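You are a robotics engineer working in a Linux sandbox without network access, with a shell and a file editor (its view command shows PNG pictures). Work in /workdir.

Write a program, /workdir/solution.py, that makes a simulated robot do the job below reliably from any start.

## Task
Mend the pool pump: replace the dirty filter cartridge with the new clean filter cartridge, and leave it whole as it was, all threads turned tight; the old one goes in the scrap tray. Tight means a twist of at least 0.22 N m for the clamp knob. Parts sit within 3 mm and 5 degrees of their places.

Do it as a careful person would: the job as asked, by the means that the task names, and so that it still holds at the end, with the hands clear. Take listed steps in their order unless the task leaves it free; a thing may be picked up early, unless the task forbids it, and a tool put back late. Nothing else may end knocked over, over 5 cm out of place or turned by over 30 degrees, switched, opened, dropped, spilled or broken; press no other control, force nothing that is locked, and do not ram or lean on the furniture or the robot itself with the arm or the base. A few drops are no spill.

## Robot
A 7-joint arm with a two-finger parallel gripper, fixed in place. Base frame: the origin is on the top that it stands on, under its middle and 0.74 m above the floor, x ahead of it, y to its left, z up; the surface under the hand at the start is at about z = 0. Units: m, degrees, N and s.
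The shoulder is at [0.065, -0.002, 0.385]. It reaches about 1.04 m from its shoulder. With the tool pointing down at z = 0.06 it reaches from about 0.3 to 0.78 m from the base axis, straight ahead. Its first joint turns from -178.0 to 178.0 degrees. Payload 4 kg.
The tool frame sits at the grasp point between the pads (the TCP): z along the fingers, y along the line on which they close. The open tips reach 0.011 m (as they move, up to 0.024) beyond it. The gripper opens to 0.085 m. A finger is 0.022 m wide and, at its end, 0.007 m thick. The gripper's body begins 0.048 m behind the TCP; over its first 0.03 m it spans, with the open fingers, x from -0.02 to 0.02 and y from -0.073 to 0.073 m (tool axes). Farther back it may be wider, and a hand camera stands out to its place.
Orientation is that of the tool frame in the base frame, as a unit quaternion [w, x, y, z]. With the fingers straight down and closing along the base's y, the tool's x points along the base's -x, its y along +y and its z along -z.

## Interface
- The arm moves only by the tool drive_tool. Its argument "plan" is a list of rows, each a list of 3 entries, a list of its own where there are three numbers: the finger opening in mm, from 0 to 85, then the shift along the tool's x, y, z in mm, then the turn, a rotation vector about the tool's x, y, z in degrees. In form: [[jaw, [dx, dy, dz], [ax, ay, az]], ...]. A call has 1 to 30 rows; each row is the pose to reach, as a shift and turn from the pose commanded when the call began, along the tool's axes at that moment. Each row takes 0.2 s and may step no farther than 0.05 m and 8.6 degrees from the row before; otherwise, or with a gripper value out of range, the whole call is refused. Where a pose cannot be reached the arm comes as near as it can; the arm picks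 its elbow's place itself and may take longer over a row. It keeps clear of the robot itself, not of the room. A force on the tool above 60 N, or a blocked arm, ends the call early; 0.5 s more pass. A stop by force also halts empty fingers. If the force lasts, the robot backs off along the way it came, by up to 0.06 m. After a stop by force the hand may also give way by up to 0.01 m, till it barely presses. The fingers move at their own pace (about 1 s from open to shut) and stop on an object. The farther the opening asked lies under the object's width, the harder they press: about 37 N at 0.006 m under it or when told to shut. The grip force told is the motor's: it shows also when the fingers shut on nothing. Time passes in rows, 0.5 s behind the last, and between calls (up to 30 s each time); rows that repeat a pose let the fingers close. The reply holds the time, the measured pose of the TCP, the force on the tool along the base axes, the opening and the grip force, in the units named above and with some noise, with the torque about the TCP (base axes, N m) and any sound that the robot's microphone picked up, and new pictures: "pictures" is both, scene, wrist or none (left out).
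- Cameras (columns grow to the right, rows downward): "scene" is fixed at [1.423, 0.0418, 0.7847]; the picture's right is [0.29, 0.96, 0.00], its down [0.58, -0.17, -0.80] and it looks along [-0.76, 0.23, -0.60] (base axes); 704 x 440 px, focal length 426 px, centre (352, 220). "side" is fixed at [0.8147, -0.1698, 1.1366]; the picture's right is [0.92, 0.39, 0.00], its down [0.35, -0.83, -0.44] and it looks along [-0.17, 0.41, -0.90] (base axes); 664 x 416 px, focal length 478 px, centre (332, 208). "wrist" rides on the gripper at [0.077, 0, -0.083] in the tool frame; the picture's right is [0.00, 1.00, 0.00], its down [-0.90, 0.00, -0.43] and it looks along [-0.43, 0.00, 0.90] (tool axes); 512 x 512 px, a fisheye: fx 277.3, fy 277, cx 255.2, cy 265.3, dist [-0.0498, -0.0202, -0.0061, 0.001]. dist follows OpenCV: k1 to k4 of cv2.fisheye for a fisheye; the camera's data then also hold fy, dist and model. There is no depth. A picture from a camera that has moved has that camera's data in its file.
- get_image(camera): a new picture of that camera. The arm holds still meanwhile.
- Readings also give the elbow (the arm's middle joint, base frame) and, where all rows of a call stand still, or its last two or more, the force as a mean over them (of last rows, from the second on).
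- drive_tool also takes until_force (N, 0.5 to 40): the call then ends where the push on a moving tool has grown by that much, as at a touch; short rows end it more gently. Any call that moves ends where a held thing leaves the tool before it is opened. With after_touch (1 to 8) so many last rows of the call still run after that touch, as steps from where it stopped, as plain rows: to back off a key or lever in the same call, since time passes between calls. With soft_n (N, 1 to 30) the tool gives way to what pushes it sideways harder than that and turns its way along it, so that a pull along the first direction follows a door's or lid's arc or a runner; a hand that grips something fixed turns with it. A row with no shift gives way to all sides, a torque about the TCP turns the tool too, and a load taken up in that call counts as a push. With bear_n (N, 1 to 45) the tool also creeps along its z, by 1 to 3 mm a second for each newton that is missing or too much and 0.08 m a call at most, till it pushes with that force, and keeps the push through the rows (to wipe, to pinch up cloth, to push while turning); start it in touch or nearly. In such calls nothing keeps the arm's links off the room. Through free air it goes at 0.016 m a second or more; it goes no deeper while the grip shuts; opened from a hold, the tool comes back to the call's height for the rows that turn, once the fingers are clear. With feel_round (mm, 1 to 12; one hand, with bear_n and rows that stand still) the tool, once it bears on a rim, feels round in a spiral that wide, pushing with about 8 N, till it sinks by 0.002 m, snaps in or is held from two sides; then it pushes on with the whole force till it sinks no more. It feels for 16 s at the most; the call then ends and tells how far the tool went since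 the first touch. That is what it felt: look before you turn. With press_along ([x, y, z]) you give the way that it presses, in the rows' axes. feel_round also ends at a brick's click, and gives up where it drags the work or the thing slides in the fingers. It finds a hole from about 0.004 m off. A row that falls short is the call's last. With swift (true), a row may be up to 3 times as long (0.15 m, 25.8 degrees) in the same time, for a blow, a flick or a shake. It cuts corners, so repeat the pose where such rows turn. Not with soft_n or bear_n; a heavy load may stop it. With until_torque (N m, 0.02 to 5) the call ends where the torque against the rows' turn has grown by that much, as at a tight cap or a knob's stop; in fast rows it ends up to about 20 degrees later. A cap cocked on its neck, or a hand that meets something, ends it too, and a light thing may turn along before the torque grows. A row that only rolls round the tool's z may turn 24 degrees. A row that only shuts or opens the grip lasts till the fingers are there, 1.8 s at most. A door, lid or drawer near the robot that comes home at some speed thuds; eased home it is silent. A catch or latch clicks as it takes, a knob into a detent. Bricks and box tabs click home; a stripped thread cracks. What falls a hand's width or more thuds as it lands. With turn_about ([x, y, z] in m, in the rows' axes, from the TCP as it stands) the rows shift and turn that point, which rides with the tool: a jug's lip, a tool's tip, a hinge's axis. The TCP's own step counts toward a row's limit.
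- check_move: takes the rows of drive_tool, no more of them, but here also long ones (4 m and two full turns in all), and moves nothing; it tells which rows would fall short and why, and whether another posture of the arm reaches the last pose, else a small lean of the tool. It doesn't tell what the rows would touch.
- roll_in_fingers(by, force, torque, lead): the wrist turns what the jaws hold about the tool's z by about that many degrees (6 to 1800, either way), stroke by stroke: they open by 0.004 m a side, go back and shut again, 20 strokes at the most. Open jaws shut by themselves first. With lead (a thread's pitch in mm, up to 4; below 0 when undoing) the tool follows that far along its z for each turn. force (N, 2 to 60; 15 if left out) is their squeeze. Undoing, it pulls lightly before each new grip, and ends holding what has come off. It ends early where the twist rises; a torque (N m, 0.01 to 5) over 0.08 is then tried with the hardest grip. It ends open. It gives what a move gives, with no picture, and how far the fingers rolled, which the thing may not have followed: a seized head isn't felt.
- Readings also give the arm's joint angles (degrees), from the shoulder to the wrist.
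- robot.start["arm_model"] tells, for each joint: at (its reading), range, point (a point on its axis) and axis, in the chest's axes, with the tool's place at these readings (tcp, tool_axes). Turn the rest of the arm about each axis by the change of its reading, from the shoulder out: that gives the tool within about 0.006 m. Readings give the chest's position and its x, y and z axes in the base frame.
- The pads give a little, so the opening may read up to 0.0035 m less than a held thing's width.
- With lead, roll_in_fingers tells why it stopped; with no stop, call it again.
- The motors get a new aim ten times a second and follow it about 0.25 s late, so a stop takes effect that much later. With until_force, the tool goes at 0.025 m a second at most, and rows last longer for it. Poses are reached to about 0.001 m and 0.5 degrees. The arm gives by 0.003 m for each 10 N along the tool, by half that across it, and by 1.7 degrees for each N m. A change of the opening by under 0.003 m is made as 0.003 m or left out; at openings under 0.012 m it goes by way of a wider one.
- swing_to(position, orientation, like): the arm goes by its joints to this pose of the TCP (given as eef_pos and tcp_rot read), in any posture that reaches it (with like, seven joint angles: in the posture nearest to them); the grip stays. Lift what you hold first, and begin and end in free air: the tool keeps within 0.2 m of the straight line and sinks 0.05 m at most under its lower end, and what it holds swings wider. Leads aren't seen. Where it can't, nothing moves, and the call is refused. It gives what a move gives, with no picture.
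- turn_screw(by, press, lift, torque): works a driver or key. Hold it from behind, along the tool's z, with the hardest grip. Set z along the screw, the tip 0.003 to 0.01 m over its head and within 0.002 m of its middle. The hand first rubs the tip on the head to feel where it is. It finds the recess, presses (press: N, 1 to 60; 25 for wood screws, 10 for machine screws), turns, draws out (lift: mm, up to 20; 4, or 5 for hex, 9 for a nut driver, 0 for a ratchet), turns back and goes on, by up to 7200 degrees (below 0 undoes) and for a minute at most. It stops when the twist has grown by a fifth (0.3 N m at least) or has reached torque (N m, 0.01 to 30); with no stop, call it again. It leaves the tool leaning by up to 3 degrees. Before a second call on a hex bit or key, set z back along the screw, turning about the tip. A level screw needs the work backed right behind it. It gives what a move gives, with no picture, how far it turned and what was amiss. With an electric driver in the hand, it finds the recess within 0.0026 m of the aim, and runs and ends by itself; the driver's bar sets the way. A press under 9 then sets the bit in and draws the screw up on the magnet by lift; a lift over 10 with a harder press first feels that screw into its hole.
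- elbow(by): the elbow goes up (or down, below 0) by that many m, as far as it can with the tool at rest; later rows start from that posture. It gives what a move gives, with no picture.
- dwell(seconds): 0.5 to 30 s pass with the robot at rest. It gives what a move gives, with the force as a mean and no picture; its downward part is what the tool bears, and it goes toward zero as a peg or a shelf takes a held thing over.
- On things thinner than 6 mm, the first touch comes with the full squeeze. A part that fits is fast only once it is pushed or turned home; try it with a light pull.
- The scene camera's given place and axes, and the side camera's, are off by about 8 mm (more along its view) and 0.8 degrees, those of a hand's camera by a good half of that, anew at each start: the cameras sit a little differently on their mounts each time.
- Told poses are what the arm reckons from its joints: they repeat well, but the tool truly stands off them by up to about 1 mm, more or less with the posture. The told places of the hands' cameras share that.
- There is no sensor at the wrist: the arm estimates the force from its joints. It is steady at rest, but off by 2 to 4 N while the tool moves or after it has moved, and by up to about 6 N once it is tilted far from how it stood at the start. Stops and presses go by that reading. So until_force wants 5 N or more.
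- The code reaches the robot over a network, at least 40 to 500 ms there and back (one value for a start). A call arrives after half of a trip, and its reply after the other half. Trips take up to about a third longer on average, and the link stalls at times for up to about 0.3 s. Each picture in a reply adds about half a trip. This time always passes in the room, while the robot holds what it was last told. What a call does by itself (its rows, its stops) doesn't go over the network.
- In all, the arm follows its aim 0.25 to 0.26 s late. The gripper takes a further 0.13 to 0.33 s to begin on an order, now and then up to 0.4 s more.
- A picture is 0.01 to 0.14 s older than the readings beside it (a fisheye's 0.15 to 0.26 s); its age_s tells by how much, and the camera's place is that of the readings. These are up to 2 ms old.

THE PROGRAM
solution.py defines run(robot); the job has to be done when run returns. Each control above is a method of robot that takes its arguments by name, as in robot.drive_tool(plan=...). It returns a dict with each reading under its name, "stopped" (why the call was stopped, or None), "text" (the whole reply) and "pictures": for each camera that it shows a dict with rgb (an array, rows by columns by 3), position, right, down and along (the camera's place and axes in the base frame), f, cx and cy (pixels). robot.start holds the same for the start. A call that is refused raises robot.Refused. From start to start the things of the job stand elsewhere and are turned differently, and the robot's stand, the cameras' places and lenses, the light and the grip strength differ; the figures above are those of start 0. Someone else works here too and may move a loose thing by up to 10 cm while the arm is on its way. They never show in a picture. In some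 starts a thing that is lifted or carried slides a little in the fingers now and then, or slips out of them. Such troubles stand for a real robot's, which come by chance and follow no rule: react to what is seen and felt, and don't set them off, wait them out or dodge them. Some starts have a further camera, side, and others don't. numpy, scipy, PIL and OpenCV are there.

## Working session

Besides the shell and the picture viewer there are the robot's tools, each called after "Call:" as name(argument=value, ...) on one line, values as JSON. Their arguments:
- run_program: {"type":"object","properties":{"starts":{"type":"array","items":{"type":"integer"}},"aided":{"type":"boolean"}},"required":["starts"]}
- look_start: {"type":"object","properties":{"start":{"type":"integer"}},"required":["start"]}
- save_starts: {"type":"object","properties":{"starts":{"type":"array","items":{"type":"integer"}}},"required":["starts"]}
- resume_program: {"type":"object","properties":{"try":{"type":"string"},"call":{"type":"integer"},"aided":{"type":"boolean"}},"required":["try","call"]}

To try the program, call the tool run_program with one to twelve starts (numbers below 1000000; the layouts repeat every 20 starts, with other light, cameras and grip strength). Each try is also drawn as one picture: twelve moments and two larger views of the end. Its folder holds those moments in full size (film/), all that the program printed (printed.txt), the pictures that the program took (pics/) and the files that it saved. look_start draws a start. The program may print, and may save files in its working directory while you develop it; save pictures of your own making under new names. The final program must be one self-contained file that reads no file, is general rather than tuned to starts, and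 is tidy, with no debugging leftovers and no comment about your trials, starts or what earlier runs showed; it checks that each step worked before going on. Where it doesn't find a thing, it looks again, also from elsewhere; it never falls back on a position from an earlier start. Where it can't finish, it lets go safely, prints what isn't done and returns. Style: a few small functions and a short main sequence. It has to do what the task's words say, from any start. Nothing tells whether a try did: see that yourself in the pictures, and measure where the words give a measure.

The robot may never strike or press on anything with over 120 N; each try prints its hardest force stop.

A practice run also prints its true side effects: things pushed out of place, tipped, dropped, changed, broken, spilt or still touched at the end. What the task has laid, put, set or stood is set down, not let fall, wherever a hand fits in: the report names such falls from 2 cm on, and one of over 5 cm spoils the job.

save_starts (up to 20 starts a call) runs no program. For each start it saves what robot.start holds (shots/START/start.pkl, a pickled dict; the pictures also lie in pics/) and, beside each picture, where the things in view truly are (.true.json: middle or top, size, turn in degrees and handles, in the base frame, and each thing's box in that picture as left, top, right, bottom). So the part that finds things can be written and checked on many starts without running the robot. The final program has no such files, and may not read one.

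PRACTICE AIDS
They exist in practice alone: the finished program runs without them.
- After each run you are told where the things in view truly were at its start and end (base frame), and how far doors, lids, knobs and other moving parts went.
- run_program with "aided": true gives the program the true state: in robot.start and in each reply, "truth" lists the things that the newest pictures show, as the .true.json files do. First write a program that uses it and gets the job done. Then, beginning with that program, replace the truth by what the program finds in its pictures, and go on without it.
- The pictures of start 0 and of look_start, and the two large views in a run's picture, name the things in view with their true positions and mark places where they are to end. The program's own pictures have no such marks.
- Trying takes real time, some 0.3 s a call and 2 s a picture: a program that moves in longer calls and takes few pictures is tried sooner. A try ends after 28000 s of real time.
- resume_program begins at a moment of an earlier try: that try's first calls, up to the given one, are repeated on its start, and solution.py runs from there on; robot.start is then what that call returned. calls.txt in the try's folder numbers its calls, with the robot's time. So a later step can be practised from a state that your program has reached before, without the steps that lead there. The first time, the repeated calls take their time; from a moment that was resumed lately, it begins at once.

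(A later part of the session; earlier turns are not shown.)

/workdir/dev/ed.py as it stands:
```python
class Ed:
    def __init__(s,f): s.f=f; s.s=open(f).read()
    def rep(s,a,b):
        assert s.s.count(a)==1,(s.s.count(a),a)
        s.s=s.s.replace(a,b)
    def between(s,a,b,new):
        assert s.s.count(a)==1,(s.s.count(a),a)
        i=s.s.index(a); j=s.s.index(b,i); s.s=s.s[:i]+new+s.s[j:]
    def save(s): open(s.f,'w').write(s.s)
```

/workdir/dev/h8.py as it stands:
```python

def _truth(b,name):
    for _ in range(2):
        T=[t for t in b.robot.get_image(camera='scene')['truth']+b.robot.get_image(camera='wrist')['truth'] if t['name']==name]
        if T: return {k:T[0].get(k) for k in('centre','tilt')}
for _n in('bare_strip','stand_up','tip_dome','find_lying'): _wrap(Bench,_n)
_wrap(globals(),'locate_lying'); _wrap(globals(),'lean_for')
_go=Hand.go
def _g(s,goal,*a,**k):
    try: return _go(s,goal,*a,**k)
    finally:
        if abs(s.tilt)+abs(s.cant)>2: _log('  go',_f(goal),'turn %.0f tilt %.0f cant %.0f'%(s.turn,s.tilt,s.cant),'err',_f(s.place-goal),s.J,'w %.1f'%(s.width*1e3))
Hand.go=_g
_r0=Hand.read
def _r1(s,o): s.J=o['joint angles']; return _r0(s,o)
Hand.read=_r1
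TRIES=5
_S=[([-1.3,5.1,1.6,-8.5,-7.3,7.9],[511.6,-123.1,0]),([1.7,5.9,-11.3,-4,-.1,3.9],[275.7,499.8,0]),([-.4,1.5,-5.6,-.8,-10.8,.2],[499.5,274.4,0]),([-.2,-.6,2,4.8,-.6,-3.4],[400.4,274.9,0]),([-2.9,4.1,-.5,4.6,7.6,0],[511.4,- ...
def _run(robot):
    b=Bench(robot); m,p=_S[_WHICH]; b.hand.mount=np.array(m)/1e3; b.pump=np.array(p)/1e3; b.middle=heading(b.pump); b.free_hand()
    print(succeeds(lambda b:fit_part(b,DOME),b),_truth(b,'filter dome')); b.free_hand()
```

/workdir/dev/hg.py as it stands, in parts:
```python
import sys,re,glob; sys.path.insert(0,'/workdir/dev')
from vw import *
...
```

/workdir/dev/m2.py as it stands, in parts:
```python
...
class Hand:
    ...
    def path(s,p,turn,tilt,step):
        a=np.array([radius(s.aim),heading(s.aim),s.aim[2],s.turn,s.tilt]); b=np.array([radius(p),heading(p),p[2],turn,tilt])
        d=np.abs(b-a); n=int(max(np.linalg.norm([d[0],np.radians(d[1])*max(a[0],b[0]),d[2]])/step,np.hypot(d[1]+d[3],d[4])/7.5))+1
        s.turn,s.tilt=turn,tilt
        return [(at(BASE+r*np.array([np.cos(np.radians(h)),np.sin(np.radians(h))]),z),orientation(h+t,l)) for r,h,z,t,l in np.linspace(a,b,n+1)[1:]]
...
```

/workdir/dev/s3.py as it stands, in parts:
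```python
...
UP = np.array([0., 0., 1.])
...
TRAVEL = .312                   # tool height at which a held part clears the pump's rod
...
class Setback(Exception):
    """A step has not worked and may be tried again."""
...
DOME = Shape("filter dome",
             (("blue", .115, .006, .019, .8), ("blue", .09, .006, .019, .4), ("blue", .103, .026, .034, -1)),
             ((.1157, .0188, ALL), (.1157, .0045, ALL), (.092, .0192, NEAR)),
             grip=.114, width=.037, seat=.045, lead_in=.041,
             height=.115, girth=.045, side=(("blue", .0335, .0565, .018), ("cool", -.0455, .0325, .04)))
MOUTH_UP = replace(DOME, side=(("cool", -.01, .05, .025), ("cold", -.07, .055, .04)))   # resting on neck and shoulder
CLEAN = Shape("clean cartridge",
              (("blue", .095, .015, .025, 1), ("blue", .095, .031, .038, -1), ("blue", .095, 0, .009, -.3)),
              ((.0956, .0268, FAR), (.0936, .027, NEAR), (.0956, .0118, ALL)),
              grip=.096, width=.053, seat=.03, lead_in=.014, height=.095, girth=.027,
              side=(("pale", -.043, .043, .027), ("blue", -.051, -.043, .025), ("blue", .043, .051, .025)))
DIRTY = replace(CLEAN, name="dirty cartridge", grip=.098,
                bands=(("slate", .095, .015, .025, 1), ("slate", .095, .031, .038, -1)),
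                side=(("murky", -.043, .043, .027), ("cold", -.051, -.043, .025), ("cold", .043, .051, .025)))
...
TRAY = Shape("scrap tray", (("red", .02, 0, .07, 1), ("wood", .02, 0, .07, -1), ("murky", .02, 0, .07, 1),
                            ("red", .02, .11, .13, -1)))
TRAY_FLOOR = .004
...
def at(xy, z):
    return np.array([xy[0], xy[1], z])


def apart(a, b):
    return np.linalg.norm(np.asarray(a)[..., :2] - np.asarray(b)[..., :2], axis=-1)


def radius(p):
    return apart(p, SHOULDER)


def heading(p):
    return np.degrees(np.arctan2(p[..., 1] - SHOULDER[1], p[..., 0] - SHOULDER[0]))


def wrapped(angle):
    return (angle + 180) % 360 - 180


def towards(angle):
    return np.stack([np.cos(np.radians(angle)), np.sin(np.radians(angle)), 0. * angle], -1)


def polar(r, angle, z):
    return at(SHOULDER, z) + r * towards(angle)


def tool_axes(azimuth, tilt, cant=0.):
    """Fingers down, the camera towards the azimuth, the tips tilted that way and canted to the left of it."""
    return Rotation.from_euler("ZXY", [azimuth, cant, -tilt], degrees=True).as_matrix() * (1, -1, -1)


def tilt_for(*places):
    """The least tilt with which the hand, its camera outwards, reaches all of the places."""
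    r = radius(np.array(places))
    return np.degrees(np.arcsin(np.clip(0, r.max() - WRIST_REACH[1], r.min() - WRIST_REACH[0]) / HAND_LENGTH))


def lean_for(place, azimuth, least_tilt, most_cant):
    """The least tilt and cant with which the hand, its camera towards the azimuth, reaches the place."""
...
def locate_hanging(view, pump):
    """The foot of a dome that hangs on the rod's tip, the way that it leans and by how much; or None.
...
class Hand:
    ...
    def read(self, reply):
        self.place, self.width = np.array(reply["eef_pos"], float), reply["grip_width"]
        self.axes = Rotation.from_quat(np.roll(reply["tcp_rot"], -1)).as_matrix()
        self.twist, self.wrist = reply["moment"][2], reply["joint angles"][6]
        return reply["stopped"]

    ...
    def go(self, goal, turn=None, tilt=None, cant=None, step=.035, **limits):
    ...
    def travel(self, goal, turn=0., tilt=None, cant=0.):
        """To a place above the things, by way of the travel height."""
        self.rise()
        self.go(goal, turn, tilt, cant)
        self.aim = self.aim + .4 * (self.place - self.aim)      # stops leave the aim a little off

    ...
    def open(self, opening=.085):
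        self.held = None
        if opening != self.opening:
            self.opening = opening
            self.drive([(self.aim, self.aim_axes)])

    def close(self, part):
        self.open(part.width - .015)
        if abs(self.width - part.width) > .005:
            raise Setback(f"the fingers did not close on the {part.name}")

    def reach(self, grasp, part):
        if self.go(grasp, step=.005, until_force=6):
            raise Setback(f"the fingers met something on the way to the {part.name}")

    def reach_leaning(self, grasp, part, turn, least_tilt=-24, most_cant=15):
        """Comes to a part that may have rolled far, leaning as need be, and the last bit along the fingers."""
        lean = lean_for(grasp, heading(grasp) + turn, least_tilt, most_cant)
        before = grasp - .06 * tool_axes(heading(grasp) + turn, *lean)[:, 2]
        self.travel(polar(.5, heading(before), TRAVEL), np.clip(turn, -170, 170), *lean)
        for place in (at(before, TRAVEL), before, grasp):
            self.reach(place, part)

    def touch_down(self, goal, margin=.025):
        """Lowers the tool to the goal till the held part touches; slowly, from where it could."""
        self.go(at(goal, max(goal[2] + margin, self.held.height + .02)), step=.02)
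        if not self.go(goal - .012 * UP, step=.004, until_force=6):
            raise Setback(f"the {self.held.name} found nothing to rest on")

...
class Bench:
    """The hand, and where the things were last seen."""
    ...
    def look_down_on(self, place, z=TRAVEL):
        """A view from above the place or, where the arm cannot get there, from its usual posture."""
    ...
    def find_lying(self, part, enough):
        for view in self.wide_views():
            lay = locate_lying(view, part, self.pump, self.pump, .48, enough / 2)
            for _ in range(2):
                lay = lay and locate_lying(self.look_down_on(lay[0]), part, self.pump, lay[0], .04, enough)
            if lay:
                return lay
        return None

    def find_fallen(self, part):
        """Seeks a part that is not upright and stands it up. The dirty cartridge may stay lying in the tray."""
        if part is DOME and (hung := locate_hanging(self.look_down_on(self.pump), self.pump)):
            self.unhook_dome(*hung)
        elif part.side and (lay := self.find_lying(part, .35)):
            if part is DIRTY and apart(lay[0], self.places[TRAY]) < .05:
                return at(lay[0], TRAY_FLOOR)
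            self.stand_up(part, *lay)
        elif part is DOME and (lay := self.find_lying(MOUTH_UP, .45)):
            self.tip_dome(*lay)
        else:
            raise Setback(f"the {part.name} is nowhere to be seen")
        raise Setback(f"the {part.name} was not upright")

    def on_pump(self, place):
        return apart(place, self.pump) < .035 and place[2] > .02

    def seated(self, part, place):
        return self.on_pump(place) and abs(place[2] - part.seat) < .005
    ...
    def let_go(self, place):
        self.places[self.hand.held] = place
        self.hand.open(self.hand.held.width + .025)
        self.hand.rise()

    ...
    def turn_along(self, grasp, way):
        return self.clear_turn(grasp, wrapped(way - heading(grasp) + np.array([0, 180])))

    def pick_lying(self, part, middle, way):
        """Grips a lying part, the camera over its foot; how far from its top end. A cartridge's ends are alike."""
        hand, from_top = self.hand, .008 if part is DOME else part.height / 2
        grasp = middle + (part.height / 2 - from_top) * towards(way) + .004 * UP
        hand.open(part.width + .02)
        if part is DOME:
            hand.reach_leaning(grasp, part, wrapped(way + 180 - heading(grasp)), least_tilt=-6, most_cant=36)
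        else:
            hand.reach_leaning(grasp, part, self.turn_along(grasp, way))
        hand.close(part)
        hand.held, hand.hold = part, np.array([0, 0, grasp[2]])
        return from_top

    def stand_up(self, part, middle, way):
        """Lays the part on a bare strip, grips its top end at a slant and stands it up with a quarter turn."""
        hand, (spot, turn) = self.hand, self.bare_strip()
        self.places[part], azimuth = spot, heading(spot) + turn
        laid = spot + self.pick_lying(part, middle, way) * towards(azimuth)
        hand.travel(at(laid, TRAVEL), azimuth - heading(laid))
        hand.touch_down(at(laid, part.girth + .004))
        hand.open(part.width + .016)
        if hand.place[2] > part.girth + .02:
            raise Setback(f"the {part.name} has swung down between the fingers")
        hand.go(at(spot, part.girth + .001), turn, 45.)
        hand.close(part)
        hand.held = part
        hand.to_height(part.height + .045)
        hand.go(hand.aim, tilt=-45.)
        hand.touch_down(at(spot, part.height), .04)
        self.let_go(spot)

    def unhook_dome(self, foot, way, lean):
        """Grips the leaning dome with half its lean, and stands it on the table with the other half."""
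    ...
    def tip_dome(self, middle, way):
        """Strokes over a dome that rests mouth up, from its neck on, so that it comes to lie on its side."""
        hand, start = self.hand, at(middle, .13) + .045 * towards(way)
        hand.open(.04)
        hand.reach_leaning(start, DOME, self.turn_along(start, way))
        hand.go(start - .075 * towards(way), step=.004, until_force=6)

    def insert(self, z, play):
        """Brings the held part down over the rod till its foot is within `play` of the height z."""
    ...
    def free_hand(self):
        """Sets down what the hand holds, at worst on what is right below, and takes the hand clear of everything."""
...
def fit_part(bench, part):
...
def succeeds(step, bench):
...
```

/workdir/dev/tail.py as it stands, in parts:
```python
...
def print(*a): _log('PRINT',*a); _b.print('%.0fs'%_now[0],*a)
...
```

Call:
run_program(starts=[0,2,5,7,10,12,14,18], aided=true)

```text
start 0: the program ran to its end; ended at 1419 s after 771 calls; force stops 0; side effects: pool filter old was dropped, not set down; pool filter was dropped, not set down; pool dome was dropped, not set down; picture: runs/036_start0/film.png
truly, at the start (base frame, m): clean filter cartridge middle [0.834, 0.209, 0.048], turned -107.0 degrees; filter dome middle [0.5, 0.275, 0.103], turned 0.0 degrees; clamp knob middle [0.5, 0.275, 0.172], turned 0.0 degrees; dirty filter cartridge middle [0.5, 0.275, 0.078], turned 0.0 degrees; scrap dish top [0.24, 0.275, 0.004], turned 0.0 degrees
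truly, at the end (base frame, m): clean filter cartridge middle [0.5, 0.277, 0.078], turned -169.0 degrees; filter dome middle [0.502, 0.277, 0.103], turned 11.0 degrees; clamp knob middle [0.501, 0.277, 0.172], turned -114.0 degrees; dirty filter cartridge middle [0.263, 0.268, 0.031], turned 90.0 degrees; scrap dish top [0.238, 0.275, 0.004], turned 0.0 degrees; pool pump middle [0.554, 0.276, 0.086], turned -1.0 degrees; scrap tray middle [0.238, 0.275, 0.018], turned 0.0 degrees
240s Setback: TEST drop dirty cartridge from [301.5 269.5 312.3] {'centre': [0.263, 0.268, 0.031], 'tilt': 90}.
331s Setback: TEST drop clean cartridge from [834.5 208.9 225.9] {'centre': [0.889, 0.226, 0.027], 'tilt': 90}.
450s Setback: the arm did not get where it was sent.
451s While freeing the hand: the arm did not get where it was sent.
453s While freeing the hand: the arm did not get where it was sent.
589s Setback: the arm did not get where it was sent.
591s While freeing the hand: the arm did not get where it was sent.
593s While freeing the hand: the arm did not get where it was sent.
723s Setback: the arm did not get where it was sent.
724s While freeing the hand: the arm did not get where it was sent.
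726s While freeing the hand: the arm did not get where it was sent.
863s Setback: the arm did not get where it was sent.
1012s Setback: the clean cartridge was not upright.
1096s Setback: TEST drop filter dome from [470.1 449.4 246.3] {'centre': [0.47, 0.449, 0.058], 'tilt': 0}.
1134s Setback: TEST drop filter dome from [469.7 448.7 223.4] {'centre': [0.469, 0.449, 0.058], 'tilt': 0}.
1172s Setback: TEST drop filter dome from [469.6 448.5 286.5] {'centre': [0.469, 0.449, 0.058], 'tilt': 0}.
1405s The knob withstands 0.61 N m.
1414s The clean cartridge is in, the knob is tight and the dirty cartridge is in the tray.
end 1418s feels 1

start 2: the program ran to its end; ended at 1000 s after 636 calls; force stops 0; side effects: pool filter old was dropped, not set down; pool dome was dropped, not set down; pool filter was dropped, not set down; picture: runs/036_start2/film.png
truly, at the start (base frame, m): clean filter cartridge middle [0.51, -0.364, 0.048], turned 171.0 degrees; filter dome middle [0.477, -0.088, 0.103], turned -45.0 degrees; clamp knob middle [0.477, -0.088, 0.172], turned -45.0 degrees; dirty filter cartridge middle [0.477, -0.088, 0.078], turned -45.0 degrees; scrap dish top [0.293, 0.096, 0.004], turned -45.0 degrees
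truly, at the end (base frame, m): clean filter cartridge middle [0.478, -0.088, 0.078], turned 8.0 degrees; filter dome middle [0.478, -0.089, 0.103], turned -34.0 degrees; clamp knob middle [0.477, -0.088, 0.172], turned -135.0 degrees; dirty filter cartridge middle [0.293, 0.102, 0.052], turned 115.0 degrees; scrap dish top [0.284, 0.104, 0.004], turned -45.0 degrees; pool pump middle [0.515, -0.126, 0.086], turned -45.0 degrees
230s Setback: TEST drop dirty cartridge from [330.6  61.4 311.9] {'centre': [0.253, 0.138, 0.052], 'tilt': 180}.
315s Setback: TEST drop clean cartridge from [ 509.3 -364.4  271.9] {'centre': [0.511, -0.362, 0.048], 'tilt': 0}.
355s Setback: TEST drop clean cartridge from [ 510.9 -362.   229.9] {'centre': [0.584, -0.35, 0.027], 'tilt': 90}.
469s Setback: the clean cartridge was not upright.
551s Setback: TEST drop filter dome from [537.3  95.4 202.4] {'centre': [0.504, 0.237, 0.045], 'tilt': 90}.
696s Setback: the filter dome was not upright.
741s Setback: TEST drop filter dome from [ 546.3 -419.2  303.8] {'centre': [0.546, -0.417, 0.058], 'tilt': 0}.
777s Setback: TEST drop filter dome from [ 545.1 -418.8  302.8] {'centre': [0.546, -0.418, 0.058], 'tilt': 0}.
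990s The knob withstands 0.52 N m.
996s The clean cartridge is in, the knob is tight and the dirty cartridge is in the tray.
end 1000s feels 2

start 5: the program ran to its end; ended at 695 s after 482 calls; force stops 0; side effects: none; picture: runs/036_start5/film.png
truly, at the start (base frame, m): clean filter cartridge middle [0.731, -0.328, 0.048], turned 61.0 degrees; filter dome middle [0.513, -0.124, 0.103], turned -45.0 degrees; clamp knob middle [0.513, -0.124, 0.172], turned -45.0 degrees; dirty filter cartridge middle [0.513, -0.124, 0.078], turned -45.0 degrees; scrap dish top [0.329, 0.06, 0.004], turned -45.0 degrees; pool pump middle [0.551, -0.161, 0.086], turned -45.0 degrees
truly, at the end (base frame, m): clean filter cartridge middle [0.927, -0.412, 0.027], turned 139.0 degrees; filter dome middle [0.382, -0.249, 0.058], turned -67.0 degrees; clamp knob middle [0.622, 0.016, 0.012], turned -83.0 degrees; dirty filter cartridge middle [0.335, 0.059, 0.052], turned -19.0 degrees; scrap dish top [0.329, 0.06, 0.004], turned -45.0 degrees; pool pump middle [0.55, -0.161, 0.086], turned -45.0 degrees
208s Setback: the dirty cartridge slipped out of the fingers.
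238s Setback: the dirty cartridge slipped out of the fingers.
322s Setback: TEST drop clean cartridge from [ 731.2 -327.3  201.4] {'centre': [0.78, -0.279, 0.027], 'tilt': 90}.
403s Setback: the clean cartridge slipped out of the fingers.
463s Setback: the clean cartridge is nowhere to be seen.
520s Setback: the clean cartridge is nowhere to be seen.
577s Setback: the clean cartridge is nowhere to be seen.
633s Setback: the clean cartridge is nowhere to be seen.
689s Setback: the clean cartridge is nowhere to be seen.
694s Not done: fit the clean cartridge; put the dome back; set the knob on its thread; turn the knob tight.
end 695s feels 0

start 7: the program ran to its end; ended at 867 s after 524 calls; force stops 0; side effects: pool filter old was dropped, not set down; pool filter was dropped, not set down; pool dome was dropped, not set down; picture: runs/036_start7/film.png
truly, at the start (base frame, m): clean filter cartridge middle [0.716, 0.155, 0.048], turned -104.0 degrees; filter dome middle [0.5, 0.275, 0.103], turned 0.0 degrees; clamp knob middle [0.5, 0.275, 0.172], turned 0.0 degrees; dirty filter cartridge middle [0.5, 0.275, 0.078], turned 0.0 degrees; scrap dish top [0.24, 0.275, 0.004], turned 0.0 degrees; pool pump middle [0.554, 0.275, 0.086], turned 0.0 degrees; scrap tray middle [0.24, 0.275, 0.018], turned 0.0 degrees
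truly, at the end (base frame, m): clean filter cartridge middle [0.5, 0.275, 0.078], turned -40.0 degrees; filter dome middle [0.499, 0.275, 0.103], turned 54.0 degrees; clamp knob middle [0.5, 0.275, 0.172], turned -100.0 degrees; dirty filter cartridge middle [0.23, 0.286, 0.052], turned 135.0 degrees; scrap dish top [0.241, 0.275, 0.004], turned 0.0 degrees; pool pump middle [0.553, 0.275, 0.086], turned 0.0 degrees; scrap tray middle [0.241, 0.275, 0.018], turned 0.0 degrees
233s Setback: TEST drop dirty cartridge from [251.4 269.5 313. ] {'centre': [0.283, 0.241, 0.052], 'tilt': 0}.
330s Setback: TEST drop clean cartridge from [716.7 153.7 263.1] {'centre': [0.767, 0.192, 0.027], 'tilt': 90}.
446s Setback: the clean cartridge was not upright.
488s Setback: TEST drop clean cartridge from [408.1  44.7 285.8] {'centre': [0.408, 0.045, 0.048], 'tilt': 0}.
567s Setback: TEST drop filter dome from [471.5 450.3 268.2] {'centre': [0.484, 0.471, 0.058], 'tilt': 0}.
607s Setback: TEST drop filter dome from [484.5 470.7 285.6] {'centre': [0.485, 0.471, 0.058], 'tilt': 0}.
648s Setback: TEST drop filter dome from [486.3 470.6 311.3] {'centre': [0.486, 0.469, 0.058], 'tilt': 0}.
856s The knob withstands 0.65 N m.
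863s The clean cartridge is in, the knob is tight and the dirty cartridge is in the tray.
end 867s feels 0

start 10: the program ran to its end; ended at 440 s after 242 calls; force stops 0; side effects: pool filter on the floor; pool filter old was dropped, not set down; picture: runs/036_start10/film.png
truly, at the start (base frame, m): clean filter cartridge middle [0.49, 0.669, 0.048], turned -72.0 degrees; filter dome middle [0.23, 0.477, 0.103], turned 45.0 degrees; clamp knob middle [0.23, 0.477, 0.172], turned 45.0 degrees; dirty filter cartridge middle [0.23, 0.477, 0.078], turned 45.0 degrees; scrap dish top [0.046, 0.293, 0.004], turned 45.0 degrees; pool pump middle [0.268, 0.515, 0.086], turned 45.0 degrees; scrap tray middle [0.046, 0.293, 0.018], turned 45.0 degrees
truly, at the end (base frame, m): clean filter cartridge middle [1.232, 1.932, -0.714], turned -95.0 degrees; filter dome middle [0.064, 0.562, 0.058], turned -158.0 degrees; clamp knob middle [0.354, 0.348, 0.012], turned -36.0 degrees; dirty filter cartridge middle [0.065, 0.303, 0.052], turned 66.0 degrees; scrap dish top [0.046, 0.293, 0.004], turned 45.0 degrees; pool pump middle [0.268, 0.515, 0.086], turned 45.0 degrees; scrap tray middle [0.046, 0.293, 0.018], turned 45.0 degrees
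252s Setback: TEST drop dirty cartridge from [ 66.1 302.6 312.1] {'centre': [0.065, 0.303, 0.052], 'tilt': 0}.
314s Setback: TEST drop clean cartridge from [491.  667.9 283.7] {'centre': [0.643, 0.569, 0.027], 'tilt': 90}.
423s Setback: the arm did not get where it was sent.
436s While freeing the hand: TEST drop clean cartridge from [642.8 566.7 248.8] {'centre': [1.232, 1.932, -0.714], 'tilt': 90}.
438s Not done: fit the clean cartridge; put the dome back; set the knob on its thread; turn the knob tight.
end 440s feels 0

start 12: the program ran to its end; ended at 1758 s after 1037 calls; force stops 0; side effects: scrap dish tipped; scrap dish was pushed out of place; pool filter old was dropped, not set down; pool dome was dropped, not set down; pool filter was dropped, not set down; picture: runs/036_start12/film.png
truly, at the start (base frame, m): clean filter cartridge middle [0.709, -0.286, 0.048], turned -23.0 degrees; filter dome middle [0.513, -0.124, 0.103], turned -45.0 degrees; clamp knob middle [0.513, -0.124, 0.172], turned -45.0 degrees; dirty filter cartridge middle [0.513, -0.124, 0.078], turned -45.0 degrees; scrap dish top [0.329, 0.06, 0.004], turned -45.0 degrees
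truly, at the end (base frame, m): clean filter cartridge middle [0.513, -0.123, 0.078], turned 64.0 degrees; filter dome middle [0.514, -0.123, 0.103], turned -83.0 degrees; clamp knob middle [0.513, -0.123, 0.172], turned 86.0 degrees; dirty filter cartridge middle [0.429, -0.35, 0.05], turned -108.0 degrees; scrap dish top [0.395, -0.304, 0.075], turned -16.0 degrees; pool pump middle [0.55, -0.161, 0.086], turned -45.0 degrees; scrap tray middle [0.408, -0.305, 0.075], turned -16.0 degrees
243s Setback: TEST drop dirty cartridge from [371.5  21.9 311.4] {'centre': [0.348, 0.109, 0.044], 'tilt': 71}.
380s Setback: the fingers did not close on the dirty cartridge.
511s Setback: the dirty cartridge was not upright.
636s Setback: the dirty cartridge was not upright.
703s Setback: TEST drop clean cartridge from [ 708.  -287.   291.3] {'centre': [0.664, -0.325, 0.027], 'tilt': 90}.
832s Setback: the clean cartridge was not upright.
874s Setback: TEST drop clean cartridge from [402.7 104.6 241.5] {'centre': [0.402, 0.104, 0.048], 'tilt': 180}.
962s Setback: TEST drop filter dome from [538.2  72.1 241.6] {'centre': [0.538, 0.074, 0.058], 'tilt': 0}.
1000s Setback: TEST drop filter dome from [537.8  73.7 259.6] {'centre': [0.662, 0.234, 0.054], 'tilt': 138}.
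1191s Setback: the filter dome was not upright.
1331s Setback: the filter dome slipped out of the fingers.
1482s Setback: the filter dome was not upright.
1523s Setback: TEST drop filter dome from [411.7  73.3 227. ] {'centre': [0.412, 0.073, 0.058], 'tilt': 0}.
1747s The knob withstands 0.59 N m.
1754s The clean cartridge is in, the knob is tight and the dirty cartridge is in the tray.
end 1758s feels 1

start 14: the program ran to its end; ended at 820 s after 524 calls; force stops 0; side effects: none; picture: runs/036_start14/film.png
truly, at the start (base frame, m): clean filter cartridge middle [0.749, -0.328, 0.048], turned 101.0 degrees; filter dome middle [0.513, -0.124, 0.103], turned -45.0 degrees; clamp knob middle [0.513, -0.124, 0.172], turned -45.0 degrees; dirty filter cartridge middle [0.513, -0.124, 0.078], turned -45.0 degrees; scrap dish top [0.329, 0.06, 0.004], turned -45.0 degrees; pool pump middle [0.551, -0.161, 0.086], turned -45.0 degrees
truly, at the end (base frame, m): clean filter cartridge middle [0.746, -0.622, 0.027], turned 178.0 degrees; filter dome middle [0.622, 0.021, 0.058], turned -111.0 degrees; clamp knob middle [0.383, -0.248, 0.012], turned -113.0 degrees; dirty filter cartridge middle [0.335, 0.058, 0.052], turned -17.0 degrees; scrap dish top [0.329, 0.06, 0.004], turned -45.0 degrees; pool pump middle [0.55, -0.162, 0.086], turned -45.0 degrees
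236s Setback: the dirty cartridge slipped out of the fingers.
332s Setback: TEST drop clean cartridge from [ 749.1 -327.7  299.9] {'centre': [0.746, -0.622, 0.027], 'tilt': 90}.
412s Setback: the clean cartridge is nowhere to be seen.
491s Setback: the clean cartridge is nowhere to be seen.
571s Setback: the clean cartridge is nowhere to be seen.
652s Setback: the clean cartridge is nowhere to be seen.
729s Setback: the clean cartridge is nowhere to be seen.
813s Setback: the clean cartridge is nowhere to be seen.
818s Not done: fit the clean cartridge; put the dome back; set the knob on its thread; turn the knob tight.
end 820s feels 0

start 18: the program ran to its end; ended at 945 s after 529 calls; force stops 0; side effects: pool filter old was dropped, not set down; picture: runs/036_start18/film.png
truly, at the start (base frame, m): clean filter cartridge middle [0.534, -0.461, 0.048], turned 149.0 degrees; filter dome middle [0.548, -0.159, 0.103], turned -45.0 degrees; clamp knob middle [0.548, -0.159, 0.172], turned -45.0 degrees; dirty filter cartridge middle [0.548, -0.159, 0.078], turned -45.0 degrees; scrap dish top [0.364, 0.025, 0.004], turned -45.0 degrees; pool pump middle [0.586, -0.197, 0.086], turned -45.0 degrees
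truly, at the end (base frame, m): clean filter cartridge middle [0.534, -0.461, 0.048], turned 149.0 degrees; filter dome middle [0.653, -0.015, 0.058], turned 110.0 degrees; clamp knob middle [0.413, -0.274, 0.012], turned -123.0 degrees; dirty filter cartridge middle [0.36, -0.031, 0.047], turned -9.0 degrees; scrap dish top [0.359, 0.025, 0.004], turned -46.0 degrees; pool pump middle [0.586, -0.197, 0.086], turned -45.0 degrees; scrap tray middle [0.359, 0.025, 0.018], turned -46.0 degrees
254s Setback: TEST drop dirty cartridge from [372.5  14.4 312. ] {'centre': [0.367, -0.031, 0.047], 'tilt': 68}.
360s Setback: the fingers met something on the way to the dirty cartridge.
469s Setback: the fingers met something on the way to the dirty cartridge.
583s Setback: the fingers met something on the way to the dirty cartridge.
702s Setback: the fingers met something on the way to the dirty cartridge.
815s Setback: the fingers met something on the way to the dirty cartridge.
933s Setback: the fingers met something on the way to the dirty cartridge.
943s Not done: put the dirty cartridge in the scrap tray; fit the clean cartridge; put the dome back; set the knob on its thread; turn the knob tight.
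end 945s feels 0
```

```bash
cd /workdir; F='   fit|measure v|locate v'; grep -vE "$F" runs/036_start12/trace.txt | awk '$1>243 && $1<680' | cut -c1-200; echo; echo START0; grep -vE "$F" runs/036_start0/trace.txt | awk '$1>400 && $1<460' | cut -c1-200;  echo START10; grep -vE "$F" runs/036_start10/trace.txt | awk '$1>380 && $1<440' | cut -c1-200
```

```text
 243.2 PRINT Setback: TEST drop dirty cartridge from [371.5  21.9 311.4] {'centre': [0.348, 0.109, 0.044], 'tilt': 71}.
 243.2 open   -> None w 85.3 Mz -0.14
 280.9 locate_lying v34 dirty cartridge [ 513.3 -124.3    0. ] [ 513.3 -124.3    0. ] 0.48 0.175  -> None 
 284.9 locate_lying v35 dirty cartridge [ 513.3 -124.3    0. ] [ 513.3 -124.3    0. ] 0.48 0.175  -> ([ 678.3 -262.3   27. ],140) 
 289.1 locate_lying v36 dirty cartridge [ 513.3 -124.3    0. ] [ 678.3 -262.3   27. ] 0.04 0.35  -> None 
 293.8 locate_lying v37 dirty cartridge [ 513.3 -124.3    0. ] [ 513.3 -124.3    0. ] 0.48 0.175  -> ([555.3  79.7  27. ],300) 
 299.4 locate_lying v38 dirty cartridge [ 513.3 -124.3    0. ] [555.3  79.7  27. ] 0.04 0.35  -> None 
 305.8 locate_lying v39 dirty cartridge [ 513.3 -124.3    0. ] [ 513.3 -124.3    0. ] 0.48 0.175  -> ([342.3 121.7  27. ],130) 
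 311.7 locate_lying v40 dirty cartridge [ 513.3 -124.3    0. ] [342.3 121.7  27. ] 0.04 0.35  -> ([351.3 102.7  27. ],126) 
 315.8 locate_lying v41 dirty cartridge [ 513.3 -124.3    0. ] [351.3 102.7  27. ] 0.04 0.35  -> ([349.3 103.7  27. ],124) 
 315.8 find_lying  dirty cartridge 0.35  -> ([349.3 103.7  27. ],124) 
 322.3 bare_strip   -> ([ 413.3 -374.3    0. ],50) 
 324.1 open  0.073  -> None w 73.1 Mz -0.11
 324.1 clear_turn  [349.3 103.7  31. ] [104273. -75727.]  -> 104.3 
 324.1 lean_for [349.3 103.7  31. ] 124 -24 15  -> (0,0) 
 357.7 open  0.038  -> None w 54.7 Mz -0.14
 374.2 STOP stopped in row 25: the force on the tool changed by as much as was ask [0.4587, -0.3727, 0.0316] [-0.3, -1.6, -0.3]
 376.3 open  0.069  -> None w 69.7 Mz -0.01
 378.8   go [ 413.3 -374.3   28. ] turn 50 tilt 45 cant 0 err [-0.  -1.4  2.1] [-101.6, 79.2, -45.8, 108.1, 9.6, 0.2, 82.9] w 72.8
 379.9 open  0.038  -> None w 58.5 Mz 0.04
 379.9 PRINT Setback: the fingers did not close on the dirty cartridge.
 381.8 open   -> None w 84.7 Mz -0.16
 432.7 locate_lying v56 dirty cartridge [ 513.3 -124.3    0. ] [ 513.3 -124.3    0. ] 0.48 0.175  -> ([ 429.3 -367.3   27. ],0) 
 437.6 locate_lying v57 dirty cartridge [ 513.3 -124.3    0. ] [ 429.3 -367.3   27. ] 0.04 0.35  -> ([ 429.3 -374.3   27. ],2) 
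 442.0 locate_lying v58 dirty cartridge [ 513.3 -124.3    0. ] [ 429.3 -374.3   27. ] 0.04 0.35  -> ([ 429.3 -374.3   27. ],2) 
 442.0 find_lying  dirty cartridge 0.35  -> ([ 429.3 -374.3   27. ],2) 
 447.6 bare_strip   -> ([403.3  75.7   0. ],70) 
 449.4 open  0.073  -> None w 72.8 Mz -0.20
 449.4 clear_turn  [ 429.3 -374.3   31. ] [  47380.2 -132619.8]  -> 47.38 
 449.4 lean_for [ 429.3 -374.3   31. ] 2 -24 15  -> (0,0) 
 474.3 open  0.038  -> None w 55.8 Mz -0.10
 489.5 STOP stopped in row 23: the force on the tool changed by as much as was ask [0.4103, 0.1227, 0.0335] [-0.8, -0.8, -0.2]
 490.8 open  0.069  -> None w 68.7 Mz -0.05
 492.8   go [403.3  75.7  28. ] turn 70 tilt 45 cant 0 err [-0.1  0.1  1.2] [-60.1, 83.7, -49.4, 119.9, 47.9, 16.2, 71.5] w 68.7
 498.5 open  0.038  -> None w 54.7 Mz 0.07
 503.4   go [403.3  75.7 140. ] turn 70 tilt -45 cant 0 err [-0.1 -0.5 -0.3] [26.8, 54.5, -17.2, 100.5, 43.3, 73.3, 10.2] w 54.7
 504.3   go [403.3  75.7 135. ] turn 70 tilt -45 cant 0 err [ 0.4 -0.3 -0.6] [27.0, 55.2, -17.0, 100.3, 43.5, 72.9, 9.9] w 54.7
 506.9 STOP stopped in row 10: the force on the tool changed by as much as was ask [0.4032, 0.0752, 0.1066] [-1.1, 2.0, -1.7]
 506.9   go [403.3  75.7  83. ] turn 70 tilt -45 cant 0 err [-0.1 -0.5 23.6] [27.5, 58.5, -16.0, 100.0, 44.6, 70.3, 8.2] w 54.7
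 508.4 open  0.078  -> None w 78.5 Mz -0.13
 510.9 stand_up  dirty cartridge [ 429.3 -374.3   27. ] 2  -> None 
 510.9 PRINT Setback: the dirty cartridge was not upright.
 512.1 open   -> None w 85.3 Mz -0.22
 559.5 locate_lying v74 dirty cartridge [ 513.3 -124.3    0. ] [ 513.3 -124.3    0. ] 0.48 0.175  -> ([378.3  -7.3  27. ],70) 
 563.5 locate_lying v75 dirty cartridge [ 513.3 -124.3    0. ] [378.3  -7.3  27. ] 0.04 0.35  -> ([367.3 -25.3  27. ],74) 
 567.7 locate_lying v76 dirty cartridge [ 513.3 -124.3    0. ] [367.3 -25.3  27. ] 0.04 0.35  -> ([367.3 -24.3  27. ],74) 
 567.7 find_lying  dirty cartridge 0.35  -> ([367.3 -24.3  27. ],74) 
 572.8 bare_strip   -> ([ 423.3 -364.3    0. ],50) 
 574.6 open  0.073  -> None w 73.1 Mz -0.12
 574.6 clear_turn  [367.3 -24.3  31. ] [  78512.5 -101487.5]  -> 78.51 
 574.6 lean_for [367.3 -24.3  31. ] 74 -24 15  -> (0,0) 
 606.2 open  0.038  -> None w 54.7 Mz -0.16
 620.1 STOP stopped in row 20: the force on the tool changed by as much as was ask [0.4718, -0.3598, 0.0447] [-1.3, -0.4, -1.7]
 621.3 open  0.069  -> None w 69.4 Mz -0.20
 623.6   go [ 423.3 -364.3   28. ] turn 50 tilt 45 cant 0 err [ 0.9 -0.   0.7] [-100.1, 79.7, -45.6, 109.1, 14.0, -1.8, 79.6] w 69.4
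 625.0 open  0.038  -> None w 55.8 Mz 0.28
 630.0   go [ 423.3 -364.3  140. ] turn 50 tilt -45 cant 0 err [-0.2  1.1 -0.4] [-28.7, 72.0, 5.8, 47.5, 20.1, 97.5, 32.9] w 55.1
 630.9   go [ 423.3 -364.3  135. ] turn 50 tilt -45 cant 0 err [-0.   0.5 -0.8] [-28.8, 72.5, 5.8, 47.3, 20.0, 97.1, 32.8] w 55.1
 632.3 STOP stopped in row 4: the force on the tool changed by as much as was aske [0.4237, -0.3632, 0.1309] [0.8, -0.6, -1.6]
 632.3   go [ 423.3 -364.3   83. ] turn 50 tilt -45 cant 0 err [ 0.4  1.1 47.9] [-28.7, 72.9, 5.9, 47.3, 20.0, 96.9, 32.4] w 55.1
 633.8 open  0.078  -> None w 78.5 Mz -0.37
 636.1 stand_up  dirty cartridge [367.3 -24.3  27. ] 74  -> None 
 636.1 PRINT Setback: the dirty cartridge was not upright.
 637.4 open   -> None w 85.3 Mz -0.17
 663.7 ==== STEP <lambda>
 675.2 open   -> None w 85.3 Mz -0.11
 678.4   go [ 709.3 -286.8  312. ] turn 0 tilt 6 cant 0 err [-0.7 -1.6  0.6] [-22.8, 60.8, 6.0, 23.5, -5.1, 90.4, 0.9] w 85.3

START0
 404.5 bare_strip   -> ([410.2  44.8   0. ],-50) 
 406.4 open  0.073  -> None w 72.8 Mz 0.05
 406.4 clear_turn  [891.2 225.8  31. ] [    802.8 -179197.2]  -> -179.2 
 406.4 lean_for [891.2 225.8  31. ] -164 -24 15  -> (-24,3) 
 412.2   go [542.1 132.5 312. ] turn -170 tilt -24 cant 3 err [-0.3  0.5 -0.2] [41.6, 18.9, 35.6, 111.7, -29.0, 31.3, -141.7] w 72.8
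 430.9   go [867.  221.8 312. ] turn -170 tilt -24 cant 3 err [-2.9 -0.   0.6] [14.6, 73.2, -18.0, 1.4, 16.5, 80.7, -169.1] w 72.8
 441.4   go [867.  221.8  85.7] turn -170 tilt -24 cant 3 err [-0.1 -0.1  0.8] [15.4, 78.4, 3.2, 30.3, -5.9, 47.3, -166.4] w 72.8
 444.9   go [891.2 225.8  31. ] turn -170 tilt -24 cant 3 err [-1.7 -0.1  1.4] [14.6, 95.0, 4.6, 1.1, -6.4, 59.5, -168.0] w 72.8
 446.5 open  0.038  -> None w 54.8 Mz -0.09
 449.7 PRINT Setback: the arm did not get where it was sent.
 451.2 PRINT While freeing the hand: the arm did not get where it was sent.
 452.8 PRINT While freeing the hand: the arm did not get where it was sent.
START10
 384.1 bare_strip   -> ([320.  247.7   0. ],-70) 
 386.4 open  0.073  -> None w 73.3 Mz -0.06
 386.4 clear_turn  [644.  568.7  31. ] [103763.7 -76236.3]  -> -76.24 
 386.4 lean_for [644.  568.7  31. ] -32 -24 15  -> (15,15) 
 390.1   go [413.2 353.9 312. ] turn -76 tilt 15 cant 15 err [-0.2  1.   0.2] [56.3, 20.9, 4.1, 103.3, 18.2, 40.9, -98.1] w 72.9
 403.8   go [622.9 564.2 312. ] turn -76 tilt 15 cant 15 err [-0.3 -1.4 -1.7] [49.8, 72.1, 2.5, 2.3, 10.0, 88.4, -81.2] w 72.9
 414.5   go [622.9 564.2  87. ] turn -76 tilt 15 cant 15 err [ 0.4 -0.4 -0.7] [52.7, 76.8, 12.3, 33.1, 1.4, 53.8, -85.3] w 72.9
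 417.9   go [644.  568.7  31. ] turn -76 tilt 15 cant 15 err [-0.1 -1.1  0.2] [50.5, 87.2, 12.6, 18.5, 0.8, 57.9, -85.6] w 72.9
 419.4 open  0.038  -> None w 53.6 Mz -0.02
 422.7 PRINT Setback: the arm did not get where it was sent.
 425.2 SOUND heard: thud
 425.2 open   -> None w 85.1 Mz -0.18
 435.5 PRINT While freeing the hand: TEST drop clean cartridge from [642.8 566.7 248.8] {'centre': [1.232, 1.932, -0.714], 'tilt': 90}.
 435.5 open   -> None w 85.1 Mz -0.12
 438.2 PRINT Not done: fit the clean cartridge; put the dome back; set the knob on its thread; turn the knob tight.
 438.2 open   -> None w 85.1 Mz -0.11
```

View /workdir/runs/036_start12/film.png

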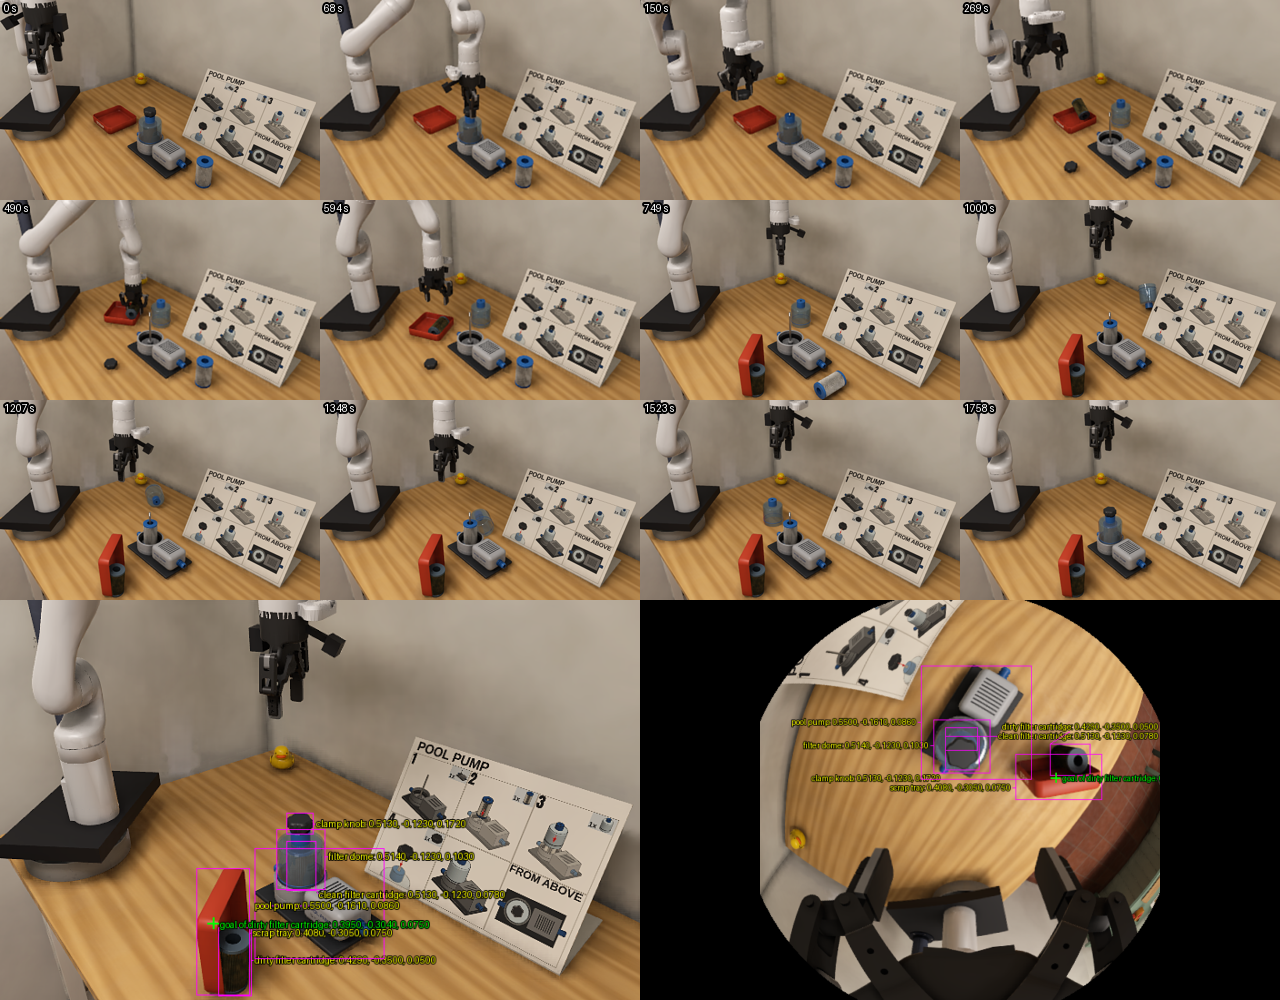

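```bash
cd /workdir; cat > /tmp/e.py <<'E'
import sys; sys.path.insert(0,'/workdir/dev')
from ed import Ed
e=Ed('/workdir/dev/s3.py')
e.between("    def reach_leaning(","    def touch_down(",'''    def reach_leaning(self, grasp, part, turn, least_tilt=-24, most_cant=18):
        """Comes to a part that may have rolled far, leaning as need be; the way back from there."""
        lean = lean_for(grasp, heading(grasp) + turn, least_tilt, most_cant)
        before = grasp - .06 * tool_axes(heading(grasp) + turn, *lean)[:, 2]
        way = polar(np.clip(radius(before), .35, .55), heading(before), TRAVEL), at(before, TRAVEL), before
        self.travel(way[0], np.clip(turn, -170, 170), *lean)
        for place in way[1:]:
            self.reach(place, part)
        if self.go(grasp, step=.005, until_force=6):        # a part that is propped up lies higher
            self.go(self.aim + .005 * UP)
        return way[::-1]

''')
e.between("    def pick_lying(","    def stand_up(",'''    def pick_lying(self, part, middle, way):
        """Lifts a lying part, the camera over its foot; how far from its top end. A cartridge's ends are alike."""
        hand, from_top = self.hand, .008 if part is DOME else part.height / 2
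        grasp = middle + (part.height / 2 - from_top) * towards(way) + .004 * UP
        hand.open(part.width + .02)
        if part is DOME:
            way_back = hand.reach_leaning(grasp, part, wrapped(way + 180 - heading(grasp)), -6, 36)
        else:
            way_back = hand.reach_leaning(grasp, part, self.turn_along(grasp, way))
        hand.close(part)
        hand.held, hand.hold = part, np.array([0, 0, grasp[2]])
        for place in way_back:
            hand.go(place, step=.02)
        return from_top

    def lay_in_tray(self, middle, way):
        hand, tray = self.hand, self.places[TRAY]
        self.pick_lying(DIRTY, middle, way)
        hand.travel(at(tray, TRAVEL), 90, cant=-tilt_for(tray))
        hand.touch_down(at(tray, TRAY_FLOOR + DIRTY.girth + .004))
        self.let_go(tray)

''')
e.between("    def find_fallen(","    def on_pump(",'''    def find_fallen(self, part):
        """Seeks a part that is not upright and stands it up; the dirty cartridge need only lie within the tray."""
        if part is DOME and (hung := locate_hanging(self.look_down_on(self.pump), self.pump)):
            self.unhook_dome(*hung)
        elif part in (DOME, CLEAN) and (lay := self.find_lying(part, .35)):
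            self.stand_up(part, *lay)
        elif part is DOME and (lay := self.find_lying(MOUTH_UP, .45)):
            self.tip_dome(*lay)
        elif part is DIRTY and (lay := self.find_lying(part, .35)):
            ends = lay[0] + DIRTY.height / 2 * towards(lay[1] + np.array([0, 180]))
            if apart(ends, self.places[TRAY]).max() < .086:
                return self.places[TRAY]
            self.lay_in_tray(*lay)
        else:
            raise Setback(f"the {part.name} is nowhere to be seen")
        raise Setback(f"the {part.name} was not upright")

''')
e.rep("self.pump, self.pump, .48, enough / 2)","self.pump, self.pump, .6, enough / 2)")
e.save()
E
python3 /tmp/e.py; awk 'length>120' dev/s3.py; for s in 0 10 12 18; do echo == $s; grep -h mount_error runs/036_start$s/trace.txt | cut -d'>' -f2; grep "scrap tray" runs/036_start$s/trace.txt | grep locate | head -3| cut -c1-150; done
for p in "0 332" "10 315" "12 244" "12 513" "18 255"; do set -- $p; awk -v t=$2 '$2<=t+3' runs/036_start$1/calls.txt | tail -5; echo; done
```

```text
== 0
 ([-1.1 -2.5 -1.7 -1.5 -9.6 -7.1],[500.2 274.8 160. ]) 
 207.0 locate v18 scrap tray [256.1 262.4   0. ] 0.13  -> [240.1 268.4   0. ] 
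 245.8 locate v23 scrap tray [240.1 268.4   0. ] 0.13  -> [228.1 286.4   0. ] 
== 10
 ([-1.2 -0.5  4.4 -3.3  2.6  1.9],[229.8 477.5 160. ]) 
 216.6 locate v18 scrap tray [ 34.2 265.3   0. ] 0.13  -> [ 52.2 289.3   0. ] 
 258.7 locate v23 scrap tray [ 52.2 289.3   0. ] 0.13  -> [ 32.2 293.3   0. ] 
== 12
 ([-3.2 -1.4 -1.2 -2.5 -7.1  0.3],[ 513.  -123.9  160. ]) 
 208.1 locate v18 scrap tray [345.   43.9   0. ] 0.13  -> [335.   59.9   0. ] 
 249.1 locate v23 scrap tray [335.   59.9   0. ] 0.13  -> [325.   47.9   0. ] 
 394.3 locate v43 scrap tray [325.   47.9   0. ] 0.13  -> None 
== 18
 ([-0.3 -1.8  3.2  5.9  1.9  3.2],[ 548.1 -158.9  160. ]) 
 218.4 locate v18 scrap tray [375.7  24.6   0. ] 0.13  -> [367.7  20.6   0. ] 
 260.3 locate v23 scrap tray [367.7  20.6   0. ] 0.13  -> [365.7  40.6   0. ] 
 373.7 locate v43 scrap tray [365.7  40.6   0. ] 0.13  -> [363.7  38.6   0. ] 
199 331.1 s swing_to
200 331.2 s get_image
201 331.5 s get_image
202 332.4 s drive_tool
203 333.3 s swing_to

174 314.4 s swing_to
175 314.7 s get_image
176 315.1 s get_image
177 316.1 s drive_tool
178 317.1 s swing_to

130 243.2 s swing_to
131 243.3 s get_image
132 243.6 s get_image
133 244.5 s drive_tool
134 245.4 s swing_to

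272 506.9 s drive_tool
273 508.4 s drive_tool
274 510.9 s drive_tool
275 512.1 s drive_tool
276 515.7 s drive_tool

130 254.1 s swing_to
131 254.3 s get_image
132 254.7 s get_image
133 255.8 s drive_tool
134 256.7 s swing_to
```

```bash
cd /workdir; cat > /tmp/e.py <<'E'
import sys; sys.path.insert(0,'/workdir/dev')
from ed import Ed
e=Ed('/workdir/dev/s3.py')
e.rep('''            ends = lay[0] + DIRTY.height / 2 * towards(lay[1] + np.array([0, 180]))
            if apart(ends, self.places[TRAY]).max() < .086:
''','''            along, across = np.abs(towards(lay[1] + np.array([0, 90])) @ (lay[0] - self.places[TRAY]))
            if along < .036 and across < .07:
''')
e.save()
s=open('/workdir/dev/h8.py').read()
s=s[:s.index('_S=[')]+'''_S={0:([-1.1,-2.5,-1.7,-1.5,-9.6,-7.1],[500.2,274.8,0]),10:([-1.2,-.5,4.4,-3.3,2.6,1.9],[229.8,477.5,0]),12:([-3.2,-1.4,-1.2,-2.5,-7.1,.3],[513.,-123.9,0]),18:([-.3,-1.8,3.2,5.9,1.9,3.2],[548.1,-158.9,0])}
def _run(robot):
    b=Bench(robot); m,p=_S[_WHICH]; b.hand.mount=np.array(m)/1e3; b.pump=np.array(p)/1e3; b.middle=heading(b.pump); b.free_hand()
    if _WHICH in(0,10): print(succeeds(lambda b:fit_part(b,CLEAN),b),_truth(b,'clean filter cartridge'))
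    else: print(succeeds(scrap_dirty_cartridge,b),_truth(b,'dirty filter cartridge'))
    b.free_hand()
'''
open('/workdir/dev/h10.py','w').write(s)
E
python3 /tmp/e.py; (cat dev/s3.py dev/tail.py dev/h10.py; echo "_WHICH=18; TRIES=3") > solution.py
```

```text
(no output)
```

Call:
resume_program(try="036_start18", call=130, aided=true)

```text
start 18: the program ran to its end; ended at 549 s after 180 calls; force stops 0; side effects: pool filter old was dropped, not set down; picture: runs/037_start18/film.png
truly, at the start (base frame, m): clean filter cartridge middle [0.534, -0.461, 0.048], turned 149.0 degrees; filter dome middle [0.548, -0.159, 0.103], turned -45.0 degrees; clamp knob middle [0.548, -0.159, 0.172], turned -45.0 degrees; dirty filter cartridge middle [0.548, -0.159, 0.078], turned -45.0 degrees; scrap dish top [0.364, 0.025, 0.004], turned -45.0 degrees; pool pump middle [0.586, -0.197, 0.086], turned -45.0 degrees
truly, at the end (base frame, m): clean filter cartridge middle [0.534, -0.461, 0.048], turned 149.0 degrees; filter dome middle [0.653, -0.015, 0.058], turned 110.0 degrees; clamp knob middle [0.413, -0.274, 0.012], turned -123.0 degrees; dirty filter cartridge middle [0.36, 0.011, 0.03], turned -177.0 degrees; scrap dish top [0.363, 0.024, 0.004], turned -46.0 degrees; pool pump middle [0.586, -0.197, 0.086], turned -45.0 degrees; scrap tray middle [0.363, 0.024, 0.018], turned -46.0 degrees
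373s Setback: the dirty cartridge was not upright.
483s Setback: the dirty cartridge was not upright.
542s True {'centre': [0.36, 0.011, 0.03], 'tilt': 90}
end 549s feels 0
```

```bash
cd /workdir; (cat dev/s3.py dev/tail.py dev/h10.py; echo "_WHICH=12; TRIES=3") > solution.py
```

```text
(no output)
```

Call:
resume_program(try="036_start12", call=130, aided=true)

```text
start 12: the program ran to its end; ended at 324 s after 58 calls; force stops 0; side effects: pool filter old was dropped, not set down; picture: runs/038_start12/film.png
truly, at the start (base frame, m): clean filter cartridge middle [0.709, -0.286, 0.048], turned -23.0 degrees; filter dome middle [0.513, -0.124, 0.103], turned -45.0 degrees; clamp knob middle [0.513, -0.124, 0.172], turned -45.0 degrees; dirty filter cartridge middle [0.513, -0.124, 0.078], turned -45.0 degrees; scrap dish top [0.329, 0.06, 0.004], turned -45.0 degrees
truly, at the end (base frame, m): clean filter cartridge middle [0.709, -0.286, 0.048], turned -23.0 degrees; filter dome middle [0.538, 0.072, 0.058], turned -107.0 degrees; clamp knob middle [0.385, -0.25, 0.012], turned -125.0 degrees; dirty filter cartridge middle [0.348, 0.109, 0.044], turned 39.0 degrees; scrap dish top [0.328, 0.062, 0.004], turned -45.0 degrees; pool pump middle [0.551, -0.162, 0.086], turned -45.0 degrees
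317s True {'centre': [0.348, 0.109, 0.044], 'tilt': 71}
end 324s feels 0
```

```bash
cd /workdir; (cat dev/s3.py dev/tail.py dev/h10.py; echo "_WHICH=10; TRIES=4") > solution.py
```

```text
(no output)
```

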